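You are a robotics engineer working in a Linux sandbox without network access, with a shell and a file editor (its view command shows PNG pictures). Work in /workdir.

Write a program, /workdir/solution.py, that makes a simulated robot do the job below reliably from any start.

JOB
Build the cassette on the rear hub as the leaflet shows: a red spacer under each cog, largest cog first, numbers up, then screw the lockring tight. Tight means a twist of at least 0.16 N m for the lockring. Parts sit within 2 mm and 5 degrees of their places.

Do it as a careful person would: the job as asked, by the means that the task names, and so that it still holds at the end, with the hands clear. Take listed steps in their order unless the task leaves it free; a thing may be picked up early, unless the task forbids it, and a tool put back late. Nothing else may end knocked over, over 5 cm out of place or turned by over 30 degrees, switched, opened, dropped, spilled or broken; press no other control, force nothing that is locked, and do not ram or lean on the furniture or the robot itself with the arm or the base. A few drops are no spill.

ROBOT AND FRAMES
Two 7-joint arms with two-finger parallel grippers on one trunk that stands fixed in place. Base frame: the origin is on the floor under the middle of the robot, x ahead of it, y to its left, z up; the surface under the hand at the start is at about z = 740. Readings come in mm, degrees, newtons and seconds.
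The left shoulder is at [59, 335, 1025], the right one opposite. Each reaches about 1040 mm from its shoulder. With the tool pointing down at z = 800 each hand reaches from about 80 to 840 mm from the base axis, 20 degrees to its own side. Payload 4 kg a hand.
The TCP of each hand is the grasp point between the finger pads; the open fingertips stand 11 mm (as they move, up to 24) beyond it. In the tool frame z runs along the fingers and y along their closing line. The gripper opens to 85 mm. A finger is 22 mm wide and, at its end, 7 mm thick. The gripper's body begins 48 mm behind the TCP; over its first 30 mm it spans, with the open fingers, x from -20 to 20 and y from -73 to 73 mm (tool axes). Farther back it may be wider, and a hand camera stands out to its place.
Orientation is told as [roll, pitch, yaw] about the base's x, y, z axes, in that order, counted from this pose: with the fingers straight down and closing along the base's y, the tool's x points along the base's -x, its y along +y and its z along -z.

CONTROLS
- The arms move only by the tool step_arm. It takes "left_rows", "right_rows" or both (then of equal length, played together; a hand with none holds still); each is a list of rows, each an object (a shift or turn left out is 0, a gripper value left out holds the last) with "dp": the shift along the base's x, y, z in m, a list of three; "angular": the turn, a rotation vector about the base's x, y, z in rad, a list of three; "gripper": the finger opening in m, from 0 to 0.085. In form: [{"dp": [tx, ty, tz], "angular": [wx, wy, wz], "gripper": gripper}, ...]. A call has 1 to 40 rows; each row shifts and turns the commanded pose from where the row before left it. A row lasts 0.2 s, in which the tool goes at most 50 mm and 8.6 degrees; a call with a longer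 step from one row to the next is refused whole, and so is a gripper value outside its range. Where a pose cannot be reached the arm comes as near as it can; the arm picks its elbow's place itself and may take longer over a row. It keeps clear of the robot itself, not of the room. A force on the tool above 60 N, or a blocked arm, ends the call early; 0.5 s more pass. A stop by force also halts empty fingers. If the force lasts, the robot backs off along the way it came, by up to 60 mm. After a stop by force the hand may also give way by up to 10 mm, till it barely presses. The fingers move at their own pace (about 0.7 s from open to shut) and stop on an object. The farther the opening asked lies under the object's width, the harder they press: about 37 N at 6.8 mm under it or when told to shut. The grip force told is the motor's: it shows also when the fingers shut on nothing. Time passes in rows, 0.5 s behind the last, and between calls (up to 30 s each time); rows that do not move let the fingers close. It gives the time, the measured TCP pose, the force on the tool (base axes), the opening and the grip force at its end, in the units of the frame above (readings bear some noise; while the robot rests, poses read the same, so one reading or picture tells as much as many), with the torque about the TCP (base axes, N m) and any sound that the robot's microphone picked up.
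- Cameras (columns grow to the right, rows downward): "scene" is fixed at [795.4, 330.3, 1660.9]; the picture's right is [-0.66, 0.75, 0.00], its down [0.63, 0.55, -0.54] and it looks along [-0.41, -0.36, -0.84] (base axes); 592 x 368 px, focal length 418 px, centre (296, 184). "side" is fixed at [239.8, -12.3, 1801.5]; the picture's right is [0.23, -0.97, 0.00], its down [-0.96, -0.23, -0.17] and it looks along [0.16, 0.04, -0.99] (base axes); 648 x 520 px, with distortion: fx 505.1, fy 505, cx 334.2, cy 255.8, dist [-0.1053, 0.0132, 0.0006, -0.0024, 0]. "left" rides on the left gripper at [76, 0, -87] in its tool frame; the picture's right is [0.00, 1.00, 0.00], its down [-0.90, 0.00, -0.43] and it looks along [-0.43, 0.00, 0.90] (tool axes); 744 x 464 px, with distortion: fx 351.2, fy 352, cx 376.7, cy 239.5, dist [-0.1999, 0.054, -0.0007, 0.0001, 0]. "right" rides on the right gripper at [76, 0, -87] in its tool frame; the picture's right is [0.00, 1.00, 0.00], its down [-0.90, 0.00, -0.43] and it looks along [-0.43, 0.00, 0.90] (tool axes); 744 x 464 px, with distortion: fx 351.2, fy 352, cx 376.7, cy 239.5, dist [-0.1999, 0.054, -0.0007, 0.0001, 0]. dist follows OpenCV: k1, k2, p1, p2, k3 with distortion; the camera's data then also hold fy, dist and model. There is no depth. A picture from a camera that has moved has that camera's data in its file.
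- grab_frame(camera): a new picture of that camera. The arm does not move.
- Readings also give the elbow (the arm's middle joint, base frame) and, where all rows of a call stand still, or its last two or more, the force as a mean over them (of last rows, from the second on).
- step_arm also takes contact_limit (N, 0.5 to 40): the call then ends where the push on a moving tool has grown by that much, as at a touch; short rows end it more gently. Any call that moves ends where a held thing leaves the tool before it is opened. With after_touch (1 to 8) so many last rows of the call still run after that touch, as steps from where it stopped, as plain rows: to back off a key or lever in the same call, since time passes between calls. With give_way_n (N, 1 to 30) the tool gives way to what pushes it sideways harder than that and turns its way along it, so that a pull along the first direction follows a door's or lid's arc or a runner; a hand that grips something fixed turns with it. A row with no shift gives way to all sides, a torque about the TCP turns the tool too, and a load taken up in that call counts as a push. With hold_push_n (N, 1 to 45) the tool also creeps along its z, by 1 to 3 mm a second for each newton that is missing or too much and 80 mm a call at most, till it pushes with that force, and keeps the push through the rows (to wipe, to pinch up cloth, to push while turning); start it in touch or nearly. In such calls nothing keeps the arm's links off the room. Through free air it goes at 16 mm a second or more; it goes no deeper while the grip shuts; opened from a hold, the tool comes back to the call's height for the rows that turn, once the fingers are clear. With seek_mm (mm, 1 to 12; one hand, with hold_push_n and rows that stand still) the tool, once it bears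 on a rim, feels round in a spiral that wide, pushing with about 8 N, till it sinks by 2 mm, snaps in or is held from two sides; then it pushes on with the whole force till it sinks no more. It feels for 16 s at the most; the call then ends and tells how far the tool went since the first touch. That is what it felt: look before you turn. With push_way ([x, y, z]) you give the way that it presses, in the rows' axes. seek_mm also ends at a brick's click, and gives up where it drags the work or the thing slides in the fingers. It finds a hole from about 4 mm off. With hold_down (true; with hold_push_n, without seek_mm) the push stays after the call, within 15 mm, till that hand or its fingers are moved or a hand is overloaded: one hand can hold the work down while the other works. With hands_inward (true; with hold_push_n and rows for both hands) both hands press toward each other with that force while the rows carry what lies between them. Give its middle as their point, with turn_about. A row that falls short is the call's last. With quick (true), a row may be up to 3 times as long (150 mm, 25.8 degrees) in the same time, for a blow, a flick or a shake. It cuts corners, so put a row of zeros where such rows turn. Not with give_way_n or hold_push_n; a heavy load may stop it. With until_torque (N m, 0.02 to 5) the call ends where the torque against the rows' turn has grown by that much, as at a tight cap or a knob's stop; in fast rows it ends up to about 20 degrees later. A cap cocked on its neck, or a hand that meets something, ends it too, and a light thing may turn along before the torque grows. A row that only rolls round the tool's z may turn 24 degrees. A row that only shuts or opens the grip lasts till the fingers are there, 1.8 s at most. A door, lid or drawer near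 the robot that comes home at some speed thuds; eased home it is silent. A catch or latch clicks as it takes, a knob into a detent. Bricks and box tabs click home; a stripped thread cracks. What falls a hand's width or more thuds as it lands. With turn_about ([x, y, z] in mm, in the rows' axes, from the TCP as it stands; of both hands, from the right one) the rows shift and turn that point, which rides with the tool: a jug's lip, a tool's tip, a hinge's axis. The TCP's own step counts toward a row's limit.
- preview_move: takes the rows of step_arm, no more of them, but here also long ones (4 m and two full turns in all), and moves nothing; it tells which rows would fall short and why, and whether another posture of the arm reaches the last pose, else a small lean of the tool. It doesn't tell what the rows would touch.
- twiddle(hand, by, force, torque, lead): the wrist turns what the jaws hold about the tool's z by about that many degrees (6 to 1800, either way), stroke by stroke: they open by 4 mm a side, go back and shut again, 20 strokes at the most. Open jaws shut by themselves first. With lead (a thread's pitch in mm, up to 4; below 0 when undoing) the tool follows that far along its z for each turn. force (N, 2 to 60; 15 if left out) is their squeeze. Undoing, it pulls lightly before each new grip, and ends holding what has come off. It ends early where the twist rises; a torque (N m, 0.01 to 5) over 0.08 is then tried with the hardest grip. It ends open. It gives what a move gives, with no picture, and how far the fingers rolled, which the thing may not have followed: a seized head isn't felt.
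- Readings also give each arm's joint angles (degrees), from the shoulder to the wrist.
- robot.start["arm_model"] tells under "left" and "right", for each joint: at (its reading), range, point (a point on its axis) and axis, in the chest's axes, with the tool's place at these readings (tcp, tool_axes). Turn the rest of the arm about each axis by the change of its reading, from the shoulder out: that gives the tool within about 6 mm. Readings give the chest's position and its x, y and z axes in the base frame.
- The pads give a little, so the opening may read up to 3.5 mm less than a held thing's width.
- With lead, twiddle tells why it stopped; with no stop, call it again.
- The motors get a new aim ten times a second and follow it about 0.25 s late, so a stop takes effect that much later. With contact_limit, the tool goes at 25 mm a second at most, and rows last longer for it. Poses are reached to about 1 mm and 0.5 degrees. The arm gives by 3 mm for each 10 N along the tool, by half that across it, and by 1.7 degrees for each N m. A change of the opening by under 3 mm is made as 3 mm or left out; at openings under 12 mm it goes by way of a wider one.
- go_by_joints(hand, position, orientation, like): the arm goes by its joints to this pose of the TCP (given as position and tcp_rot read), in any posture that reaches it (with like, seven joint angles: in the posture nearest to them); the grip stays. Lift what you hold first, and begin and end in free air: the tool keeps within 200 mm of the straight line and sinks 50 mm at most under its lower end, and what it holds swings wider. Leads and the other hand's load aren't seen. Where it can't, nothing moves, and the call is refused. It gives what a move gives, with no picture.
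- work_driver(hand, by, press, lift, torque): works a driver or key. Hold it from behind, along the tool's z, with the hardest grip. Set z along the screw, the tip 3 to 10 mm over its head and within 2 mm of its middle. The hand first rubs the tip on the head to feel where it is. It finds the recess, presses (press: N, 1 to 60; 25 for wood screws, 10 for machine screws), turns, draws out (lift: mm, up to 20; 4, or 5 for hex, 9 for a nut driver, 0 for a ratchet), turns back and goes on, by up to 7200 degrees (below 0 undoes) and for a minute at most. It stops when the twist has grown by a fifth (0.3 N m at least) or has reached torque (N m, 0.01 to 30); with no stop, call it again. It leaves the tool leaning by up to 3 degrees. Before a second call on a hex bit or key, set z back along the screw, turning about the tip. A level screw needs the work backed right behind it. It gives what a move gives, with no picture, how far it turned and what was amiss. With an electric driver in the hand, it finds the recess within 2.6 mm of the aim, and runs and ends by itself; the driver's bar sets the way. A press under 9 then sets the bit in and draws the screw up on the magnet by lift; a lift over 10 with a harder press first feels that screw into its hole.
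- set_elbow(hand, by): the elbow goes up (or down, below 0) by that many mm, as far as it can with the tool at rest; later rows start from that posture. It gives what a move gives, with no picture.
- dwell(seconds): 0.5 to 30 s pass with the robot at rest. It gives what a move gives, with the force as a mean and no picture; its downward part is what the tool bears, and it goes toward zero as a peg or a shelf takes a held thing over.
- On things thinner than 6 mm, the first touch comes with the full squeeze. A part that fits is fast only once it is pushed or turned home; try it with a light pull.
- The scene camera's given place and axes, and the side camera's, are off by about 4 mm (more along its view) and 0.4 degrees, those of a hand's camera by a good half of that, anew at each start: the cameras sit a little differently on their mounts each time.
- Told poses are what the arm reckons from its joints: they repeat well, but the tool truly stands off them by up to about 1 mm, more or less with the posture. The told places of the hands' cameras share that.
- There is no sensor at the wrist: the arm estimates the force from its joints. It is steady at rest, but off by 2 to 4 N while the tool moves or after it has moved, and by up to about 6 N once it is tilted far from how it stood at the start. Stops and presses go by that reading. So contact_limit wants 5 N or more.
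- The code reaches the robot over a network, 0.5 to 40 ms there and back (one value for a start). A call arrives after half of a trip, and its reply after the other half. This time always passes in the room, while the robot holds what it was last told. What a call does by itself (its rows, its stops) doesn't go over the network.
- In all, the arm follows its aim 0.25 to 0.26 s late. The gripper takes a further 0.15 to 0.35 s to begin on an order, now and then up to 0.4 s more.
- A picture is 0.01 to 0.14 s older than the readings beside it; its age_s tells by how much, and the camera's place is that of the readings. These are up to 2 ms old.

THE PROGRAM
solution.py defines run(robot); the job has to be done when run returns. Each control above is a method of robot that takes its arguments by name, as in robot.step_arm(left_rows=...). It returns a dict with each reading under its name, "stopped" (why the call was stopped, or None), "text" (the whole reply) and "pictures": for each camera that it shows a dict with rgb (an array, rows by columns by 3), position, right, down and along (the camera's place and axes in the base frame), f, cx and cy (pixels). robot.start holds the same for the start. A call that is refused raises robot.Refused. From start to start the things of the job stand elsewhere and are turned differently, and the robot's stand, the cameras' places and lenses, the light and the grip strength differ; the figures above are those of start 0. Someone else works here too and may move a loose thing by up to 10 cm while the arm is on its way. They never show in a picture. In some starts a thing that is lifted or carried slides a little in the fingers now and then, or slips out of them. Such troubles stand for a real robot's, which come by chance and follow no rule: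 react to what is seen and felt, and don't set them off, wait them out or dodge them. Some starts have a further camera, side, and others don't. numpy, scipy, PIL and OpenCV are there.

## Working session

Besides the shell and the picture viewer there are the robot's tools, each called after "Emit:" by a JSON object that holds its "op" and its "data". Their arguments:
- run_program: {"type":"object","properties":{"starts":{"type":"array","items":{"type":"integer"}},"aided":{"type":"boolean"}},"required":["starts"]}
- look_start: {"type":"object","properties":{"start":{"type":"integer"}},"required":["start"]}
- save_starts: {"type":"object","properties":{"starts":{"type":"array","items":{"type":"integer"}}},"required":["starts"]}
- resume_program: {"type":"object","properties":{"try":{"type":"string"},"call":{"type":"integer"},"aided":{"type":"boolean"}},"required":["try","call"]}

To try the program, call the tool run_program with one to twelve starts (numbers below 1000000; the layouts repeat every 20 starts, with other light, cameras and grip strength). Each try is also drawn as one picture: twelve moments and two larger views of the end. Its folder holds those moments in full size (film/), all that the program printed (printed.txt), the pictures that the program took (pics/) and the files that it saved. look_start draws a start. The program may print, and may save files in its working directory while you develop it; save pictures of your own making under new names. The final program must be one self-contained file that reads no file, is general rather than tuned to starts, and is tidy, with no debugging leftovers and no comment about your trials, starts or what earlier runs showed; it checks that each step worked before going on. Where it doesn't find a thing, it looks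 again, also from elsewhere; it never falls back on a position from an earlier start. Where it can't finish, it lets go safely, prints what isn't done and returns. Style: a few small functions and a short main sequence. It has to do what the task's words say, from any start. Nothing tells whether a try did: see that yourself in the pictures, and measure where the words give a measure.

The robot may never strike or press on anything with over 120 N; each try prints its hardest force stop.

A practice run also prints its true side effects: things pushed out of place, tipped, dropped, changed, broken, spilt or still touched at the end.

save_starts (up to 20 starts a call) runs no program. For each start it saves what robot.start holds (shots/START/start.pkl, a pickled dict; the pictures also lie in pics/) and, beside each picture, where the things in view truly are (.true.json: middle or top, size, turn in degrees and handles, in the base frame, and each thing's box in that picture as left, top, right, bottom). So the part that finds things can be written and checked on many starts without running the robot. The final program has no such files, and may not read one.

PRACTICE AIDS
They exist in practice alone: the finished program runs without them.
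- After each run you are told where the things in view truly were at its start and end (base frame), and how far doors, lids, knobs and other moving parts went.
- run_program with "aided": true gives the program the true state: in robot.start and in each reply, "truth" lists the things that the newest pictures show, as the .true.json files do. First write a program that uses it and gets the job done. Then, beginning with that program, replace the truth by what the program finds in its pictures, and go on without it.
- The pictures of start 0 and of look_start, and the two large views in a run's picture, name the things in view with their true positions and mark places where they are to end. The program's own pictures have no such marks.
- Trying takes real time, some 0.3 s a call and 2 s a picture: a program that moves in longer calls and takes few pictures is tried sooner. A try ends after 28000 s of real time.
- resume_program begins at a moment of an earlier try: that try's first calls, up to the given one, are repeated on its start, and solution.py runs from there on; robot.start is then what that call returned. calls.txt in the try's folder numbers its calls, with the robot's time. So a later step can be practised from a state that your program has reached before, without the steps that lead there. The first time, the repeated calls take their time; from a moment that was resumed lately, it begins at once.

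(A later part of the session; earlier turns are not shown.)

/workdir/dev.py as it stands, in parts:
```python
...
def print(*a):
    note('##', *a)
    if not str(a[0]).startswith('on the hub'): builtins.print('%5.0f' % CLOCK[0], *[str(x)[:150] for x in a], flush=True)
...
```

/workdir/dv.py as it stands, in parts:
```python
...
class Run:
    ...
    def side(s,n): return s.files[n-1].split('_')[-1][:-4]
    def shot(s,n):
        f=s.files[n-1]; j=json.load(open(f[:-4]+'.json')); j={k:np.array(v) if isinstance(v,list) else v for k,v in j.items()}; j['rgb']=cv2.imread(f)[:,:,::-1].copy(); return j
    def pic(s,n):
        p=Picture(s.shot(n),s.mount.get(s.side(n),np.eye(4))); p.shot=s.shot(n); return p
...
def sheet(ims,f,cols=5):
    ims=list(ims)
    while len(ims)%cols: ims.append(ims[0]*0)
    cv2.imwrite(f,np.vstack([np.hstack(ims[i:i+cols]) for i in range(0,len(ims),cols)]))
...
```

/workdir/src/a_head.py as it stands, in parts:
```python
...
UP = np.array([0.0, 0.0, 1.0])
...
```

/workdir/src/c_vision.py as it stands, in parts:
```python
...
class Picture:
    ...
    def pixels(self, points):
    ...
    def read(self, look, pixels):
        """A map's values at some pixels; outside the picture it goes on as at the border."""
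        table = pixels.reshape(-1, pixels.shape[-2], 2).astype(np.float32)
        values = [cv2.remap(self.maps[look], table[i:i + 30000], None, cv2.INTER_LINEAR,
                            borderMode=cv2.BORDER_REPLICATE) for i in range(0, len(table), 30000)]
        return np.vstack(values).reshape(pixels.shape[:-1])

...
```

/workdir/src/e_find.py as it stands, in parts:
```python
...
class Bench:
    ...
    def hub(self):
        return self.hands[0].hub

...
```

```bash
cd /workdir && cat src/f_grasp.py src/g_steps.py; cat dv.py
```

```text
# ---------------------------------------------------------------- choosing a grasp

Grasp = namedtuple('Grasp', 'hand tool width')


def obstacles(bench, part):
    """Points on the hub and its stand, on the kit's posts and on the other parts."""
    def disc(pose, radius, z=0.0):
        return apply(pose, np.vstack([spokes(int(r) + 1) * r + UP * z
                                      for r in np.arange(radius, 0, -10)]))

    clouds = [disc(bench.hub, 48, STAND_FOOT + 6), disc(bench.hub, 9), disc(bench.hub, 17, SPLINE_TOP)]
    clouds += [disc(bench.hub, 30, z) for z in np.arange(SPLINE_SEAT - 1, STAND_FOOT, -15)]
    clouds += [disc(pose, 22 if owner.teeth else 17, -2) for owner, pose in bench.posts.items()]
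    clouds += [disc(other.pose, other.radius) for other in bench.built + bench.loose
               if other is not part and other.pose is not None]
    return np.vstack(clouds)


def hand_blocks(width):
    """The gripper as blocks (x from, x to, |y| from, |y| to, front z) that reach back along z."""
    half, tips = min(width + 10, WIDE_OPEN) / 2, finger_reach(width)
    return np.array([[-11, 11, min(width, WIDE_OPEN) / 2, half + 8, tips],
                     [-14, 14, half, half + 20, tips - 22], [-20, 20, -99, 62 + half / 4, -32],
                     [-52, 40, -99, 40, -66], [40, 92, -99, 16, -68], [-50, 85, -99, 50, -135]])


def clearance(tool, blocks, points):
    """The least room between the hand and some points, all along its way in."""
    x, y, z = apply(np.linalg.inv(tool), points).T[:, :, None]
    x0, x1, y0, y1, front = blocks.T
    return np.max([x0 - x, x - x1, y0 - abs(y), abs(y) - y1, z - front], 0).min()


def lowest(tool, blocks):
    corners = [(x, side * y1, front) for x0, x1, _, y1, front in blocks
               for x in (x0, x1) for side in (-1, 1)]
    return apply(tool, np.array(corners))[:, 2].min()


def grip_depth(bench, part):
    """How far the fingertips should go past the middle of the part's rim."""
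    if part.look == 'dark':
        return 5.5
    below = bench.seat(part) - (bench.built[-1].thickness if part.teeth else 0)
    return min(8.5, SPLINE_TOP - 3.4 - below + part.thickness / 2)


def plan_grasp(bench, part):
    """The handiest grasp that is clear of things and in reach both here and at the hub."""
    rim = part.pose @ shift(z=-min(part.thickness, 4) / 2)
    rim = rim if rim[2, 2] > 0 else rim @ turn('y', 180)
    width, offset, leans = 2 * part.radius - .3, shift(), (0, -10, 10, -20, 20, -30, 30)
    if width > WIDE_OPEN:
        offset, leans = shift(WEDGE_OFFSET), (0,)
    count = part.teeth * (1 + part.teeth % 2) or 18
    blocks, points, wanted = hand_blocks(width), obstacles(bench, part), grip_depth(bench, part)
    points = points[np.linalg.norm(points - rim[:3, 3], axis=1) < 220]
    options = []
    for spin, lean in product(np.arange(count) * 360 / count, leans):
        depth = wanted - 8 * abs(np.sin(np.radians(lean))) * (wanted < 5)
        tool = rim @ turn('z', spin) @ offset @ turn('y', lean) @ TOOL_DOWN
        tool = tool @ shift(z=depth - finger_reach(width))
        lack = max(0, bench.hub[2, 3] + STAND_FOOT - 1 - lowest(tool, blocks)) / -tool[2, 2]
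        tool = tool @ shift(z=-lack)
        room = clearance(tool, blocks, points)
        cost = (abs(lean) / 8 + tilt_of(tool) / 20 + lack / 3 + 3 * max(0, 1.5 + lack - depth)
                + .5 * max(0, 4 - room) + 3 * max(0, -room))
        cost += sum(2 * (np.trace(tool[:3, :3].T @ old[:3, :3]) > 2.8) for old in part.failed)
        for hand in bench.hands:
            route = [backed_to(tool, hand.hub[2, 3] + 45), tool,
                     hand.hub @ shift(z=30) @ np.linalg.inv(rim) @ tool]
            rolls = np.array([hand.lean_and_roll(pose)[1] for pose in [hand.pose] + route])
            stretch = max(map(hand.stretch, route))
            across = hand.sign * (bench.hub[1, 3] - tool[1, 3])
            options.append((cost + abs(rolls[1] - rolls[0]) / 200 + stretch / 200
                            + max(0, stretch - ARM_REACH) + max(0, across - 110)
                            + max(0, abs(rolls[1:] - 180).max() - 155), hand, tool, route, room))
    options.sort(key=lambda option: option[0])
    for cost, hand, tool, route, room in options[:12]:
        if bench.use(hand).can_reach(route):
            note('plan', part.name, hand.side, tool @ TOOL_DOWN, 'cost', cost, 'room', room)
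            return Grasp(hand, tool, width)
    raise Trouble('it is out of reach')


# ---------------------------------------------------------------- picking up

def examine(bench, part):
    """Measure a loose part from two places close by, and see which face is up."""
    hand, tool, width = plan_grasp(bench, part)
    bench.use(hand).travel(backed_to(tool, max(hand.hub[2, 3] + 45, tool[2, 3] + 60)), WIDE_OPEN)
    pictures = [hand.look()]
    hand.move(tool @ shift(z=-55), width + 10)
    pictures.append(hand.look())
    guesses = [part.pose, *shift(*part.pose[:3, 3]) @ lying_ways(part)]
    pose, match = fit(pictures, part, guesses, reach=5)
    note('examine', part.name, pose, match, [edge_match(p, part, pose[None])[0] for p in pictures])
    if match < .62:
        raise Trouble('it is not where it was seen')
    if part.teeth:
        numbered = [read_number(picture, part, pose) for picture in pictures[::-1]]
        pose = next((p for p in numbered if p is not None),
                    pose @ shift(z=-part.thickness) @ turn('y', 180))
    part.pose = pose


def wedge(hand, tool):
    """Take a cog that is wider than the open jaws: push them onto its rim, against its peg."""
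    hand.feel(tool @ shift(-7, 0, -3))
    hand.move(tool @ shift(-1, 0, -3), step=2)
    pushed = tool @ shift(17, 0, 5)
    hand.play(hand.rows([pushed], 2) + [{}])
    back = (hand.pose - pushed)[:3, 3] - .5 * tool[:3, 0]
    hand.play([{'dp': (back / 5000).tolist()}] * 5 + [{}] * 2)


def pick(bench, part, grasp):
    hand, tool, width = grasp
    bench.use(hand).travel(tool @ shift(-7 * (width > WIDE_OPEN), 0, -45), width + 10)
    if width > WIDE_OPEN:
        wedge(hand, tool)
        holds = hand.reading('finger_gap') > WIDE_OPEN + .7
    else:
        hand.feel(tool @ shift(z=-4))
        hand.feel(tool, 1.5)
        holds = np.linalg.norm((hand.pose - tool)[:3, 3]) < 3.5
        if holds:
            hand.grip(width - 11)
            holds = abs(hand.reading('finger_gap') - width) < 3
    note('picked', hand.pose @ TOOL_DOWN, hand.reading('finger_gap'), hand.reading('contact_force'))
    if not holds:
        part.failed.append(tool)
        hand.grip(width + 10)
        raise Trouble('the grasp missed')
    hand.load = np.linalg.inv(hand.pose) @ part.pose
    hand.move(shift(z=8) @ hand.pose, step=4)
    hand.rise()


def let_go(hand, part):
    if 2 * part.radius > WIDE_OPEN:
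        hand.play([{'dp': (-1.5e-3 * hand.pose[:3, 0]).tolist()}] * 11, contact_limit=40)
    hand.load = None
    hand.grip(hand.reading('finger_gap') + 10)
    hand.move(shift(z=max(20, hand.hub[2, 3] + 45 - hand.pose[2, 3])) @ hand.pose, step=25)


# ---------------------------------------------------------------- putting on

def see_load(hand, part):
    """Measure how the part sits in the fingers, where it may have slid; gives the picture."""
    picture, tool = hand.look(), hand.pose
    pivot = shift(*hand.load[:3, 3])
    guesses = [tool @ shift(x, 0, z) @ pivot @ turn('xy', roll, pitch) @ np.linalg.inv(pivot) @ hand.load
               for x, z, roll, pitch in product((0, -6, 6), (0, -6, 6), (0,), (0, -14, 14, -30, 30))]
    spins = [turn('z', k * 120 / part.teeth) for k in (0, -1, 1)] if part.teeth else [np.eye(4)]
    pose, match = fit([picture], part, [guess @ spin for guess in guesses for spin in spins])
    note('load', np.linalg.inv(tool @ hand.load) @ pose, match)
    if match < .55:
        raise Trouble('it is not seen in the fingers')
    numbered = read_number(picture, part, pose) if part.teeth else None
    hand.load = np.linalg.inv(tool) @ (pose if numbered is None else numbered)
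    return picture


def over_hub(hand, part, height, aside=(0, 0)):
    """The tool pose that holds the part square over the hub, its lower face at that height."""
    return hand.hub @ shift(*aside, height + part.thickness) @ np.linalg.inv(hand.load)


def line_up(hand, part):
    """Bring the held part over the axle and correct by the camera till the two are in line."""
    height = 40 if part.look == 'dark' else .5
    hand.travel(over_hub(hand, part, max(height, 25)))
    for _ in range(3):
        hand.feel(over_hub(hand, part, height))
        hub = see_cap(see_load(hand, part), hand.hub)
        hand.hub = hand.hub if hub is None else hub
        error = np.linalg.inv(hand.pose) @ over_hub(hand, part, height)
        if np.linalg.norm(error[:3, 3]) < 2.5 and np.trace(error[:3, :3]) > 2.997:
            return
        hand.feel(over_hub(hand, part, height + 8))


def slide_on(bench, hand, part):
    """Lower the part onto the splines; where it bears on their ends, feel for the way in."""
    def depth():
        return hand.hub[2, 3] + SPLINE_TOP + part.thickness - (hand.pose @ hand.load)[2, 3]

    seat = bench.seat(part)
    for aside in [(0, 0), *spokes(6)[:, :2] * .7, *spokes(10)[:, :2] * 1.4]:
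        for height in (3.5, 2.3, 1.3):
            hand.feel(over_hub(hand, part, SPLINE_TOP + height, aside), 2, 6)
        note('aim', np.linalg.inv(hand.hub) @ hand.pose @ hand.load)
        hand.feel(over_hub(hand, part, max(seat - 1, SPLINE_TOP - 4), aside), 1, 5)
        note('depth', depth(), hand.reading('contact_force'))
        if part.look == 'dark':
            return
        if depth() < 1.3 and 2 * part.radius < WIDE_OPEN:
            hand.play([{}] * 2, hold_push_n=8, seek_mm=2, push_way=[0, 0, -1])
            note('sought', depth(), np.linalg.inv(hand.hub) @ hand.pose @ hand.load)
        if depth() > 1.3:
            hand.feel(shift(z=min(0, depth() + seat - SPLINE_TOP)) @ hand.pose, 2, 6)
            note('down', depth(), np.linalg.inv(hand.hub) @ hand.pose @ hand.load)
            return
    raise Trouble('it does not go onto the splines')


def is_seated(bench, hand, part):
    """Look whether the part lies level at its place on the hub."""
    seat = hand.hub @ shift(z=bench.seat(part) + part.thickness)
    pose, match = fit([hand.look()], part, [seat @ shift(z=z) for z in (0, 2.5, 5)],
                      (.5, .5, 5, 3, 3), 2)
    error = np.linalg.inv(seat) @ pose
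    note('seated', error, match)
    part.pose = pose
    return match > .3 and np.linalg.norm(error[:3, 3]) < 1.6 and tilt_of(error) < 4


def put_on(bench, part):
    """Take one part to its place on the hub; after a mishap, find it again and start over."""
    for _ in range(6):
        try:
            if part.pose is None:
                survey(bench, [part])
            examine(bench, part)
            grasp = plan_grasp(bench, part)
            pick(bench, part, grasp)
            line_up(grasp.hand, part)
            slide_on(bench, grasp.hand, part)
            let_go(grasp.hand, part)
            if not is_seated(bench, grasp.hand, part):
                note('NOT SEATED')
            bench.built.append(bench.loose.pop(0))
            return grasp.hand
        except Trouble as trouble:
            print(f'{part.name}: {trouble}')
            part.pose = None
    raise Trouble(f'the {part.name} could not be put on')


def tighten(bench, hand, ring):
    """Screw the lockring down till the twist rises, then make sure that it resists."""
    cog_top = bench.built[-2].pose[2, 3]
    for turns in (0, 1.5, 3, 4.5):
        tips = max(hand.hub[2, 3] + SPLINE_TOP + 4.5 - turns, cog_top + 2.5 + 1.5 * (turns < 4))
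        tool = hand.upright(np.r_[hand.hub[:2, 3], tips + finger_reach(40)], 180)
        hand.travel(tool @ shift(z=-15), 55)
        hand.feel(tool, 2)
        hand.move(tool)
        hand.reply = bench.robot.twiddle(hand=hand.side, by=540, force=30, torque=.3, lead=1.0)
        note('twiddle', hand.reply['stopped'], hand.pose @ TOOL_DOWN, hand.reading('joint angles')[6])
        if hand.reply['stopped']:
            break
    hand.rise()
    is_seated(bench, hand, ring)


def run(robot):
    bench = Bench(robot)
    try:
        find_hub(bench)
        take_stock(bench)
        while bench.loose:
            hand = put_on(bench, bench.loose[0])
            print('on the hub:', bench.built[-1].name, hand.reply['clock'])
        tighten(bench, hand, bench.built[-1])
    except Trouble as trouble:
        print('Not done:', trouble)
import sys,glob,pickle,time,json,re
exec(''.join(open(f).read() for f in sorted(glob.glob('src/[a-z]_*.py'))))
np.set_printoptions(precision=2,suppress=True,linewidth=170)
def note(*a): pass
def desc(T): return '%s/%s'%(np.round(T[:3,3],2),np.round(Rotation.from_matrix(T[:3,:3]).as_euler('xyz',degrees=True),1))
class Run:
    def __init__(s,name):
        s.d=glob.glob('runs/'+name)[0]; s.files=[f for f in sorted(glob.glob(s.d+'/pics/*.png'),key=lambda f:int(f.split('/')[-1].split('_')[0])) if not f.split('/')[-1].startswith('000_')]
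        s.log=open(s.d+'/log.txt').read().split('\n'); s.mount={}; s.hub={}
        for l in s.log:
            if ' calibration ' in l:
                v=np.array(json.loads(l[l.index('['):l.index(']')+1])); side=s.side(int(l.split()[1][1:])); s.mount[side]=shift(*v[3:6])@turn('xyz',v[6:]); s.hub[side]=shift(*v[:3])
    def side(s,n): return s.files[n-1].split('_')[-1][:-4]
    def shot(s,n):
        f=s.files[n-1]; j=json.load(open(f[:-4]+'.json')); j={k:np.array(v) if isinstance(v,list) else v for k,v in j.items()}; j['rgb']=cv2.imread(f)[:,:,::-1].copy(); return j
    def pic(s,n):
        p=Picture(s.shot(n),s.mount.get(s.side(n),np.eye(4))); p.shot=s.shot(n); return p
def draw(pic,part,pose,size=300,zoom=.65):
    _,_,pts,_,_=edge_steps(pic,part,pose[None],1)
    uv=pic.pixels(pts[0]); c=(uv.max(0)+uv.min(0))/2; h=(uv.max(0)-uv.min(0)).max()*zoom; s=size/2/h
    M=np.array([[s,0,size/2-c[0]*s],[0,s,size/2-c[1]*s]])
    im=cv2.warpAffine((255*(pic.shot['rgb']/255)**.7).astype(np.uint8)[:,:,::-1].copy(),M,(size,size),flags=cv2.INTER_CUBIC)
    for q in (uv-c)*s+size/2: cv2.circle(im,tuple(np.round(q*8).astype(int)),8,(255,0,255),-1,cv2.LINE_AA,3)
    return im
def sheet(ims,f,cols=5):
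    ims=list(ims)
    while len(ims)%cols: ims.append(ims[0]*0)
    cv2.imwrite(f,np.vstack([np.hstack(ims[i:i+cols]) for i in range(0,len(ims),cols)]))
def offsets_at(p,part,pose,reach=1.2):
    steps,off,*_=edge_steps(p,part,pose[None],reach); sh=np.maximum(steps[0],1e-4)**3
    return sh@off/sh.sum(-1),steps[0].max(-1)
XY={21:(570,186),19:(635,90),17:(635,-88),16:(568,-190),15:(458,198),14:(462,103),13:(462,-103),12:(458,-198)}
```

```bash
cd /workdir && ls runs | tail -8; ls runs/027*; tail -60 runs/027*/log.txt | cut -c1-220; sed -n '180,200p' runs/027*/calls.txt | cut -c1-400; nproc
```

```text
020_start40
021_start40
022_start40
023_start40
024_start40
025_start40
026_start40
027_start40
calls.txt
film
film.png
log.txt
pics
printed.txt
solution.py
  209 p29 load [0.4, -0.2, 0.3]/[-0.6, -0.3, -0.1] 0.77
  209 p29 number 19T cog [0.41, 0.91] 0
  209 p29 cap [524.9, 0.4, 890.7]/[-0.0, 0.0, -0.1] 0.93
  213 p29 aim [-0.3, -0.4, -3.5]/[0.5, -0.0, 0.4]
  215 p29 depth 3.56 [-0.6, 0.0, -0.7]
  218 p29 down 24.96 [0.5, -0.0, -28.9]/[-0.3, 0.1, -0.2]
  221 p30 seated [-0.4, 0.3, 2.0]/[0.5, -0.0, -1.0] 0.79
  221 p30 NOT SEATED
  221 p30 ## on the hub: 19T cog 220.9
  221 p30 plan spacer 3 left [373.9, 70.2, 768.3]/[-1.4, 1.6, 20.0] cost 3.4 room 3.61
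  224 p32 examine spacer 3 [373.7, 69.7, 757.6]/[0.2, 0.1, 0.0] 1.0 [np.float32(1.0), np.float32(1.0)] TRUE cassette  [374.0, 69.0, 755.0] -90.0 0
  224 p32 plan spacer 3 left [373.7, 69.7, 769.5]/[0.2, 0.1, 20.0] cost 3.32 room 3.53
  231 p32 picked [374.4, 69.3, 769.9]/[0.2, 0.1, 20.5] 40.9 [1.1, -0.7, 1.0]
  239 p33 load [0.3, -0.1, 0.7]/[0.1, 1.0, -0.2] 0.96
  239 p33 cap [525.0, 0.8, 890.7]/[-0.0, 0.0, -0.1] 0.94
  242 p33 aim [-0.1, 0.3, -2.2]/[-0.0, 0.1, -0.2]
  244 p33 depth 4.44 [1.1, -0.3, -0.7]
  246 p33 down 19.64 [-0.1, -0.2, -22.7]/[0.1, 0.1, 0.3]
  249 p34 seated [-0.2, -0.3, 1.5]/[1.0, -1.4, 0.0] 0.61
  249 p34 ## on the hub: spacer 3 249.2
  252 p34 plan 17T cog right [636.3, -88.6, 764.3]/[-1.9, -0.8, -11.3] cost 3.48 room 10.96
  256 p36 examine 17T cog [634.0, -85.7, 763.6]/[-0.1, 0.5, 0.2] 1.0 [np.float32(1.0), np.float32(0.99816304)] TRUE seventeen [635.0, -88.0, 761.0] -90.0 0
  256 p36 number 17T cog [0.24, 0.96] 0
  256 p36 number 17T cog [0.28, 0.95] 0
  256 p36 plan 17T cog right [634.1, -85.7, 769.3]/[-0.2, 0.5, -10.4] cost 3.37 room 10.66
  263 p36 picked [634.2, -85.6, 769.9]/[-0.3, 0.3, -10.5] 72.9 [0.9, -1.0, 1.2]
  271 p37 load [1.3, 0.7, -1.2]/[1.1, -1.1, 0.2] 0.8
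  271 p37 number 17T cog [0.26, 0.94] 0
  271 p37 cap [524.2, 2.0, 891.2]/[0.0, 0.0, -0.1] 0.96
  274 p37 aim [-0.7, 0.6, -2.9]/[0.4, -0.1, -0.0]
  276 p37 depth 0.63 [2.4, 0.0, 1.4]
  294 p37 sought 21.61 [0.3, -0.0, -25.5]/[0.4, -0.6, -0.9]
  295 p37 down 21.71 [0.1, 0.0, -25.6]/[0.6, -0.6, -0.2]
  298 p37 ## 17T cog: the right hand fell short of its goal
  304 p38 search 17T cog [567.7, -186.3, 764.2]/[3.0, 2.5, -3.2] 0.83 [457.6, 198.6, 763.3]/[7.6, 15.1, 16.1] 0.76
  310 p39 plan 17T cog right [568.0, -186.6, 770.0]/[-3.9, 0.2, -140.9] cost 4.94 room 1.79
  316 p41 examine 17T cog [566.6, -187.3, 766.6]/[4.5, 3.7, 4.6] 0.54 [np.float32(0.603096), np.float32(0.47227478)] TRUE sixteen-t [568.0, -190.0, 761.0] -90.0 0
  316 p41 ## 17T cog: it is not where it was seen
  321 p42 search 17T cog [521.7, 2.3, 870.4]/[0.8, -0.6, -0.1] 0.81 [567.7, -186.0, 764.1]/[3.5, 0.7, -3.1] 0.84
  330 p43 plan 17T cog right [521.7, 2.2, 876.1]/[0.7, 0.8, -84.8] cost 12.17 room -1.9
  334 p45 examine 17T cog [523.8, 2.6, 869.6]/[-3.9, 2.6, -0.9] 0.62 [np.float32(0.638512), np.float32(0.61356497)] TRUE seventeen [525.0, 0.0, 865.0] -91.0 0
  334 p45 number 17T cog [0.34, 0.9] 0
  334 p45 number 17T cog [0.36, 0.9] 0
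  338 p45 plan 17T cog left [524.1, 3.0, 875.4]/[-3.3, 3.2, 9.6] cost 13.31 room -2.28
  347 p45 picked [523.9, 8.0, 879.5]/[-2.8, 3.4, 10.0] 64.7 [-3.9, 8.3, 6.7]
  349 p45 ## 17T cog: the grasp missed
  352 p46 search 17T cog [567.7, -186.6, 763.8]/[2.5, 3.0, -3.0] 0.84 [457.3, 198.3, 763.7]/[7.1, 15.4, 16.2] 0.75
  360 p47 plan 17T cog right [568.0, -186.8, 769.5]/[-3.4, -1.8, -161.8] cost 4.99 room 1.9
  366 p49 examine 17T cog [566.4, -187.8, 761.4]/[-0.6, -4.8, 5.8] 0.55 [np.float32(0.58881205), np.float32(0.512471)] TRUE sixteen-t [568.0, -190.0, 761.0] -90.0 0
  366 p49 ## 17T cog: it is not where it was seen
  373 p50 search 17T cog [568.1, -186.7, 763.7]/[3.0, 3.0, -3.0] 0.82 [458.8, 199.7, 759.0]/[11.3, 13.6, 15.9] 0.75
  382 p51 plan 17T cog right [568.4, -187.0, 769.4]/[-3.9, -1.7, -161.9] cost 4.97 room 1.98
  389 p53 examine 17T cog [566.6, -186.7, 765.1]/[5.3, 1.1, 3.0] 0.54 [np.float32(0.5951312), np.float32(0.4694204)] TRUE sixteen-t [568.0, -190.0, 761.0] -90.0 0
  389 p53 ## 17T cog: it is not where it was seen
  395 p54 search 17T cog [568.1, -186.6, 763.6]/[2.6, 3.1, -3.0] 0.83 [457.3, 197.8, 764.9]/[5.8, 15.4, 16.2] 0.75
  395 p54 search lockring [600.1, -31.9, 768.1]/[-169.2, 15.2, -171.3] 0.94 [793.7, -14.7, 753.1]/[-3.3, 11.6, 2.1] 0.93
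  404 p55 plan 17T cog right [568.4, -186.8, 769.3]/[-3.8, -1.3, -151.3] cost 4.95 room 1.9
  410 p57 examine 17T cog [566.6, -188.6, 761.3]/[4.0, -3.6, 6.8] 0.54 [np.float32(0.59750926), np.float32(0.4811374)] TRUE sixteen-t [568.0, -190.0, 761.0] -90.0 0
  410 p57 ## 17T cog: it is not where it was seen
  410 p57 ## Not done: the 17T cog could not be put on
180 268.4 s step_arm
181 269.4 s step_arm
182 271.1 s step_arm
183 271.2 s grab_frame
184 272.2 s step_arm
185 272.9 s step_arm
186 273.7 s step_arm
187 275.5 s step_arm
188 294.0 s step_arm
189 295.0 s step_arm
190 296.9 s step_arm
191 298.3 s step_arm
192 299.2 s step_arm
193 301.8 s step_arm
194 304.0 s step_arm
195 304.1 s grab_frame
196 307.8 s step_arm
197 309.7 s step_arm
198 309.8 s grab_frame
199 309.9 s preview_move
200 314.5 s step_arm
2
```

View /workdir/start0/pics/000_side.png

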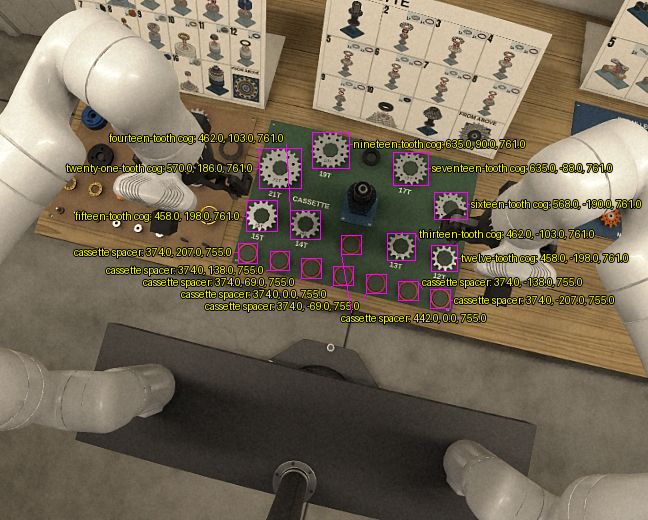

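```bash
cd /workdir && cat > solution.py <<'EOF'
import numpy as np
def run(robot):
    def p(tag,o): print(tag,o['clock'],o['right_position'],o['right_contact_force'],o['right_finger_gap'],o['stopped'])
    print(robot.start['text'][:900])
    p('start',robot.start)
    o=robot.step_arm(right_rows=[{}]*2); p('still',o)
    o=robot.step_arm(right_rows=[{'gripper':0.083},{},{}]); p('open',o)
    o=robot.step_arm(right_rows=[{'dp':[0,0,.02]}]*3+[{}]); p('up60',o); print(o['text'][:600])
    o=robot.step_arm(right_rows=[{}]*2); p('still',o)
EOF
echo ok
```

```text
ok
```

Emit:
{"op": "resume_program", "data": {"try": "027_start40", "call": 188}}

```text
start 40: the program ran to its end; ended at 299 s after 4 calls; force stops 0; side effects: none; picture: runs/028_start40/film.png
truly, at the start (base frame, mm): cassette spacer middle [374.0, 207.0, 755.0], turned -90.0 degrees; twenty-one-tooth cog middle [570.0, 186.0, 761.0], turned -90.0 degrees; cassette spacer middle [374.0, 138.0, 755.0], turned -90.0 degrees; nineteen-tooth cog middle [635.0, 90.0, 761.0], turned -90.0 degrees; cassette spacer middle [374.0, 69.0, 755.0], turned -90.0 degrees; seventeen-tooth cog middle [635.0, -88.0, 761.0], turned -90.0 degrees; cassette spacer middle [374.0, 0.0, 755.0], turned -90.0 degrees; sixteen-tooth cog middle [568.0, -190.0, 761.0], turned -90.0 degrees; cassette spacer middle [374.0, -69.0, 755.0], turned -90.0 degrees; fifteen-tooth cog middle [458.0, 198.0, 761.0], turned -90.0 degrees; cassette spacer middle [374.0, -138.0, 755.0], turned -90.0 degrees; fourteen-tooth cog middle [462.0, 103.0, 761.0], turned -90.0 degrees; cassette spacer middle [374.0, -207.0, 755.0], turned -90.0 degrees; thirteen-tooth cog middle [462.0, -103.0, 761.0], turned -90.0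 degrees; cassette spacer middle [442.0, 0.0, 755.0], turned -90.0 degrees; twelve-tooth cog middle [458.0, -198.0, 761.0], turned -90.0 degrees
truly, at the end (base frame, mm): cassette spacer middle [374.0, 207.0, 755.0], turned -90.0 degrees; twenty-one-tooth cog middle [525.0, 0.0, 856.0], turned -90.0 degrees; cassette spacer middle [374.0, 138.0, 755.0], turned -90.0 degrees; nineteen-tooth cog middle [525.0, 0.0, 860.0], turned -92.0 degrees; cassette spacer middle [525.0, 0.0, 862.0], turned -92.0 degrees; seventeen-tooth cog middle [525.0, 0.0, 865.0], turned -91.0 degrees; cassette spacer middle [525.0, 0.0, 858.0], turned -92.0 degrees; sixteen-tooth cog middle [568.0, -190.0, 761.0], turned -90.0 degrees; cassette spacer middle [374.0, -69.0, 755.0], turned -90.0 degrees; fifteen-tooth cog middle [458.0, 198.0, 761.0], turned -90.0 degrees; cassette spacer middle [374.0, -138.0, 755.0], turned -90.0 degrees; fourteen-tooth cog middle [462.0, 103.0, 761.0], turned -90.0 degrees; cassette spacer middle [374.0, -207.0, 755.0], turned -90.0 degrees; thirteen-tooth cog middle [462.0, -103.0, 761.0], turned -90.0 degrees; cassette spacer middle [525.0, 0.0, 853.0], turned -90.0 degrees; twelve-tooth cog middle [458.0, -198.0, 761.0], turned -90.0 degrees
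clock: 294.0
left_position: [395.7, 340.5, 1063.5]
left_tcp_rot: [0.1, -0.2, 57.3]
left_contact_force: [0.6, 0.3, -0.1]
left_mean force: [0.73, 0.07, 0.04]
left_ft_torque: [0.2, -0.02, -0.09]
left_finger_gap: 51.5
left_grip_force: 0.1
left_joint angles: [-33.3, 5.9, -34.8, 98.2, 3.7, 76.9, 120.6]
left_elbow: [90.0, 356.9, 1444.0]
right_position: [523.5, 1.7, 876.9]
right_tcp_rot: [-0.9, 0.2, -11.9]
right_contact_force: [8.5, -2.4, 7.8]
right_mean force: [3.1, -1.65, 7.34]
right_ft_torque: [0.14, 0.3, 0.14]
right_finger_gap: 72.9
right_grip_force: 39.1
right_joint angles: [34.1, 44.3, -3.1, 72.3, 2.9, 64.4, 130.4]
right_elbow: [306.1, -170.1, 1326.0]
right joints allow a turn about the tool's z of: [350.0, -70.0]
the right tool went since the first touch: [0.0, 0.0, -0.2]
chest position: [0.0, 0.0, 1024.7]
chest axes: [[1.0, 0.0, 0.0], [0.0, 1.0, 0.0001], [0.0, -0.0001, 1.0]]
start 294.0 [523.5, 1.7, 876.9] [8.5, -2.4, 7.8] 72.9 None
still 295.0 [523.5, 1.7, 876.9] [8.5, -2.0, 8.2] 72.9 None
open 296.9 [523.5, 1.6, 877.1] [2.8, 0.5, 1.0] 83.2 None
up60 298.3 [518.6, 2.2, 930.5] [2.5, -0.3, 0.5] 83.2 None
clock: 298.3
left_position: [395.8, 340.5, 1063.5]
left_tcp_rot: [0.1, -0.2, 57.3]
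left_contact_force: [0.6, 0.2, -0.2]
left_ft_torque: [0.22, -0.04, -0.11]
left_finger_gap: 51.5
left_grip_force: 0.1
left_joint angles: [-33.3, 5.9, -34.8, 98.2, 3.7, 76.9, 120.6]
left_elbow: [90.0, 356.9, 1444.0]
right_position: [518.6, 2.2, 930.5]
right_tcp_rot: [-1.4, 0.9, -11.0]
right_contact_force: [2.5, -0.3, 0.5]
right_ft_torque: [0.1, 0.36, -0.19]
right_finger_gap: 83.2
right_grip_force: 0.2
right_joint angles: [33.8, 41.5, -4.2, 67.4, 3.2, 72.9, 131.0]
right_elbow: [294.0, -179.8, 1339.9]
right joints a
still 299.2 [518.6, 2.2, 930.2] [2.6, -0.2, 0.7] 83.2 None
```

```bash
cd /workdir && head -42 runs/027*/log.txt | cut -c1-200; grep -n "seated\|lockring" runs/027*/log.txt runs/026*/log.txt | cut -c1-220; ls runs/027*/pics | wc -l
```

```text
    4 p1 cap [524.9, 2.3, 890.2]/[0.0, 0.0, 0.0] 1.0
    5 p2 cap [526.4, 2.5, 890.2]/[-0.0, -0.0, 0.0] 1.0
    7 p3 cap [524.8, 2.3, 890.2]/[0.0, 0.0, 0.0] 1.0
   11 p4 cap [524.2, 1.2, 890.2]/[0.0, -0.0, 0.0] 1.0
   13 p5 cap [523.8, 1.2, 890.2]/[0.0, -0.0, 0.0] 1.0
   17 p6 cap [524.0, 2.4, 890.2]/[-0.0, 0.0, -0.0] 0.99
   17 p6 calibration [524.25, 1.88, 890.45, -0.75, -2.46, -1.13, -0.08, 0.09, -0.14] [-0.04, 0.82, -0.46, -0.25, 0.19, -0.1, -0.21, -0.24, 0.26, -0.16, 0.37, 0.05]
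   23 p6 calibration [524.28, 1.88, 894.92, -0.77, -0.58, -4.92, -0.09, 0.09, -0.14] [-0.07, -0.05, 0.82, -0.46, -0.53, 0.17, 0.08, -0.13, -0.13, 0.29, -0.29, 0.29, 0.21]
   30 p7 cap [524.4, 0.9, 891.2]/[-0.0, 0.0, 0.0] 1.0
   31 p8 cap [525.7, 1.2, 891.2]/[0.0, -0.0, 0.0] 1.0
   32 p9 cap [523.2, 0.9, 891.2]/[-0.0, 0.0, -0.0] 1.0
   37 p10 cap [525.5, -0.6, 891.2]/[-0.0, -0.0, 0.0] 1.0
   38 p11 cap [525.5, -0.2, 891.2]/[-0.0, -0.0, 0.0] 1.0
   43 p12 cap [524.9, 2.2, 891.2]/[0.0, 0.0, 0.0] 0.99
   43 p12 calibration [524.75, 0.61, 889.22, -0.7, -1.44, -0.69, 0.04, 0.09, 0.0] [0.1, -0.36, -0.06, 0.01, 0.46, 0.16, -0.35, -0.52, 0.27, 0.26, -0.32, 0.41]
   49 p12 calibration [524.78, 0.63, 894.42, -0.69, 0.72, -5.02, 0.02, 0.09, -0.0] [-0.08, 0.19, -0.44, -0.09, -0.32, 0.44, 0.46, -0.39, -0.44, 0.19, 0.18, -0.23, 0.54]
   58 p13 search spacer 1 [441.9, 0.5, 756.2]/[-0.8, 0.1, -0.0] 1.0 [373.7, 0.5, 756.3]/[-0.3, 1.3, -0.0] 1.0
   58 p13 search 21T cog [568.5, 186.1, 764.2]/[0.1, -0.1, -0.0] 1.0 [568.6, 186.1, 764.1]/[0.2, -0.1, -0.0] 1.0
   58 p13 number 21T cog [0.5, 0.95] 0
   58 p13 search spacer 2 [373.7, 0.5, 756.3]/[-0.3, 1.3, -0.0] 1.0 [373.7, 69.8, 756.4]/[-1.8, 1.0, 0.0] 1.0
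   58 p13 search 19T cog [633.1, 90.5, 763.9]/[0.1, -0.4, 18.9] 0.99 [633.2, 90.5, 763.7]/[0.4, -0.4, 0.0] 0.99
   58 p13 number 19T cog [0.69, 0.87] 18
   58 p13 search spacer 3 [373.7, 69.8, 756.4]/[-1.8, 1.0, 0.0] 1.0 [373.7, -69.0, 755.3]/[-1.1, -0.1, 0.0] 1.0
   58 p13 search 17T cog [636.4, -88.9, 758.6]/[-2.1, 0.3, 20.4] 0.8 [567.9, -186.5, 763.1]/[1.8, 3.9, 18.1] 0.83
   58 p13 number 17T cog [0.4, 0.9] 16
   58 p13 search spacer 4 [373.7, -69.0, 755.3]/[-1.1, -0.1, 0.0] 1.0 [373.7, 139.2, 755.4]/[1.2, 0.1, 0.0] 1.0
   58 p13 search 16T cog [566.5, -188.2, 763.4]/[-0.5, -0.3, -0.1] 1.0 [461.3, 104.1, 763.6]/[-22.7, -3.2, -4.8] 0.73
   58 p13 number 16T cog [0.55, 0.95] 0
   58 p13 search spacer 5 [373.7, 139.2, 755.4]/[1.2, 0.1, 0.0] 1.0 [373.6, -138.7, 754.6]/[-1.7, -0.2, 0.0] 1.0
   58 p13 search 15T cog [457.1, 198.2, 764.1]/[0.5, -0.0, -0.0] 1.0 [466.9, -112.3, 739.6]/[-26.3, -25.9, 27.2] 0.76
   58 p13 number 15T cog [0.3, 0.93] 0
   58 p13 search spacer 6 [373.6, -138.7, 754.6]/[-1.7, -0.2, 0.0] 1.0 [373.7, 208.7, 754.9]/[2.1, -0.2, -0.0] 1.0
   58 p13 search 14T cog [461.2, 103.6, 763.7]/[0.3, -0.4, -0.1] 1.0 [462.4, -100.6, 760.2]/[-2.4, 9.9, 22.3] 0.78
   58 p13 number 14T cog [0.46, 0.93] 0
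   58 p13 search spacer 7 [373.7, 208.7, 754.9]/[2.1, -0.2, -0.0] 1.0 [373.6, -208.3, 754.2]/[-1.6, -0.4, 0.0] 1.0
   58 p13 search 13T cog [461.2, -101.7, 763.1]/[-0.8, -0.2, -0.1] 1.0 [461.1, 101.3, 769.0]/[16.2, 1.5, -0.6] 0.71
   58 p13 number 13T cog [0.57, 0.97] 0
   58 p13 search spacer 8 [373.6, -208.3, 754.2]/[-1.6, -0.4, 0.0] 1.0
   58 p13 search 12T cog [457.5, -197.2, 761.9]/[-0.8, -0.4, 0.0] 1.0 [460.6, -104.8, 759.7]/[-2.9, -11.6, 6.1] 0.74
   58 p13 number 12T cog [0.89, 0.91] 9
   58 p13 search lockring [649.2, -1.3, 746.2]/[-135.3, 58.0, -145.1] 0.98 [595.9, -29.9, 777.1]/[-1.7, -3.0, 2.2] 0.88
   84 p14 stock [524.8, 0.6, 894.4]/[0.0, 0.0, -0.1] [441.9, 0.5, 756.2]/[-0.8, 0.1, -0.0] [568.5, 186.1, 764.2]/[0.1, -0.1, -0.0] [373.7, 0.5, 756.3]/[-0.3, 1.3, -0.0] [633.1, 90.5, 763.9]/[0.3, -0.4
runs/027_start40/log.txt:41:   58 p13 search lockring [649.2, -1.3, 746.2]/[-135.3, 58.0, -145.1] 0.98 [595.9, -29.9, 777.1]/[-1.7, -3.0, 2.2] 0.88
runs/027_start40/log.txt:52:  123 p18 seated [-0.2, -0.1, 1.3]/[-0.7, -1.2, -0.0] 0.61
runs/027_start40/log.txt:66:  162 p22 seated [0.2, -0.2, 1.1]/[0.0, 0.2, -0.2] 0.89
runs/027_start40/log.txt:77:  190 p26 seated [0.1, -0.4, 4.9]/[4.4, 0.4, 0.0] 0.58
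runs/027_start40/log.txt:92:  221 p30 seated [-0.4, 0.3, 2.0]/[0.5, -0.0, -1.0] 0.79
runs/027_start40/log.txt:104:  249 p34 seated [-0.2, -0.3, 1.5]/[1.0, -1.4, 0.0] 0.61
runs/027_start40/log.txt:141:  395 p54 search lockring [600.1, -31.9, 768.1]/[-169.2, 15.2, -171.3] 0.94 [793.7, -14.7, 753.1]/[-3.3, 11.6, 2.1] 0.93
runs/026_start40/log.txt:41:   58 p13 search lockring [649.3, -1.5, 745.5]/[-161.8, 65.6, -174.7] 0.99 [596.0, -29.1, 777.0]/[-1.5, -3.1, 2.2] 0.87
runs/026_start40/log.txt:54:  114 p18 seated [-0.3, -0.3, 1.2]/[-0.3, -1.1, 0.0] 0.6
runs/026_start40/log.txt:82:  164 p24 seated [-0.2, -0.3, 1.8]/[-0.1, 0.2, -0.5] 0.89
runs/026_start40/log.txt:96:  193 p28 seated [-0.3, -0.1, 0.2]/[1.1, -1.4, -0.0] 0.59
runs/026_start40/log.txt:114:  228 p33 seated [-1.2, -0.4, 2.3]/[0.2, -0.1, -0.3] 0.75
runs/026_start40/log.txt:126:  255 p37 seated [-0.3, -0.1, -0.5]/[0.8, -1.2, -0.0] 0.6
runs/026_start40/log.txt:158:  316 p54 search lockring [596.5, -30.6, 772.5]/[-36.1, -35.4, 28.4] 0.97 [792.7, -14.8, 753.2]/[-4.2, 11.5, -1.6] 0.93
122
```

```bash
cd /workdir && cat > t1.py <<'EOF'
exec(open('dv.py').read())
R=Run('027*')
ims=[]
for n in (3,4,9,18,22,26,30,34):
    p=R.pic(n); hub=R.hub[R.side(n)]
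    uv=p.pixels(hub[:3,3]-UP*18); h=60 if n<10 else 95; s=380/2/h
    M=np.array([[s,0,190-uv[0]*s],[0,s,190-uv[1]*s]])
    ims.append(cv2.warpAffine((255*(p.shot['rgb']/255)**.7).astype(np.uint8)[:,:,::-1].copy(),M,(380,380),flags=cv2.INTER_CUBIC))
sheet(ims,'v/a.png',4)
EOF
python t1.py
```

```text
(no output)
```

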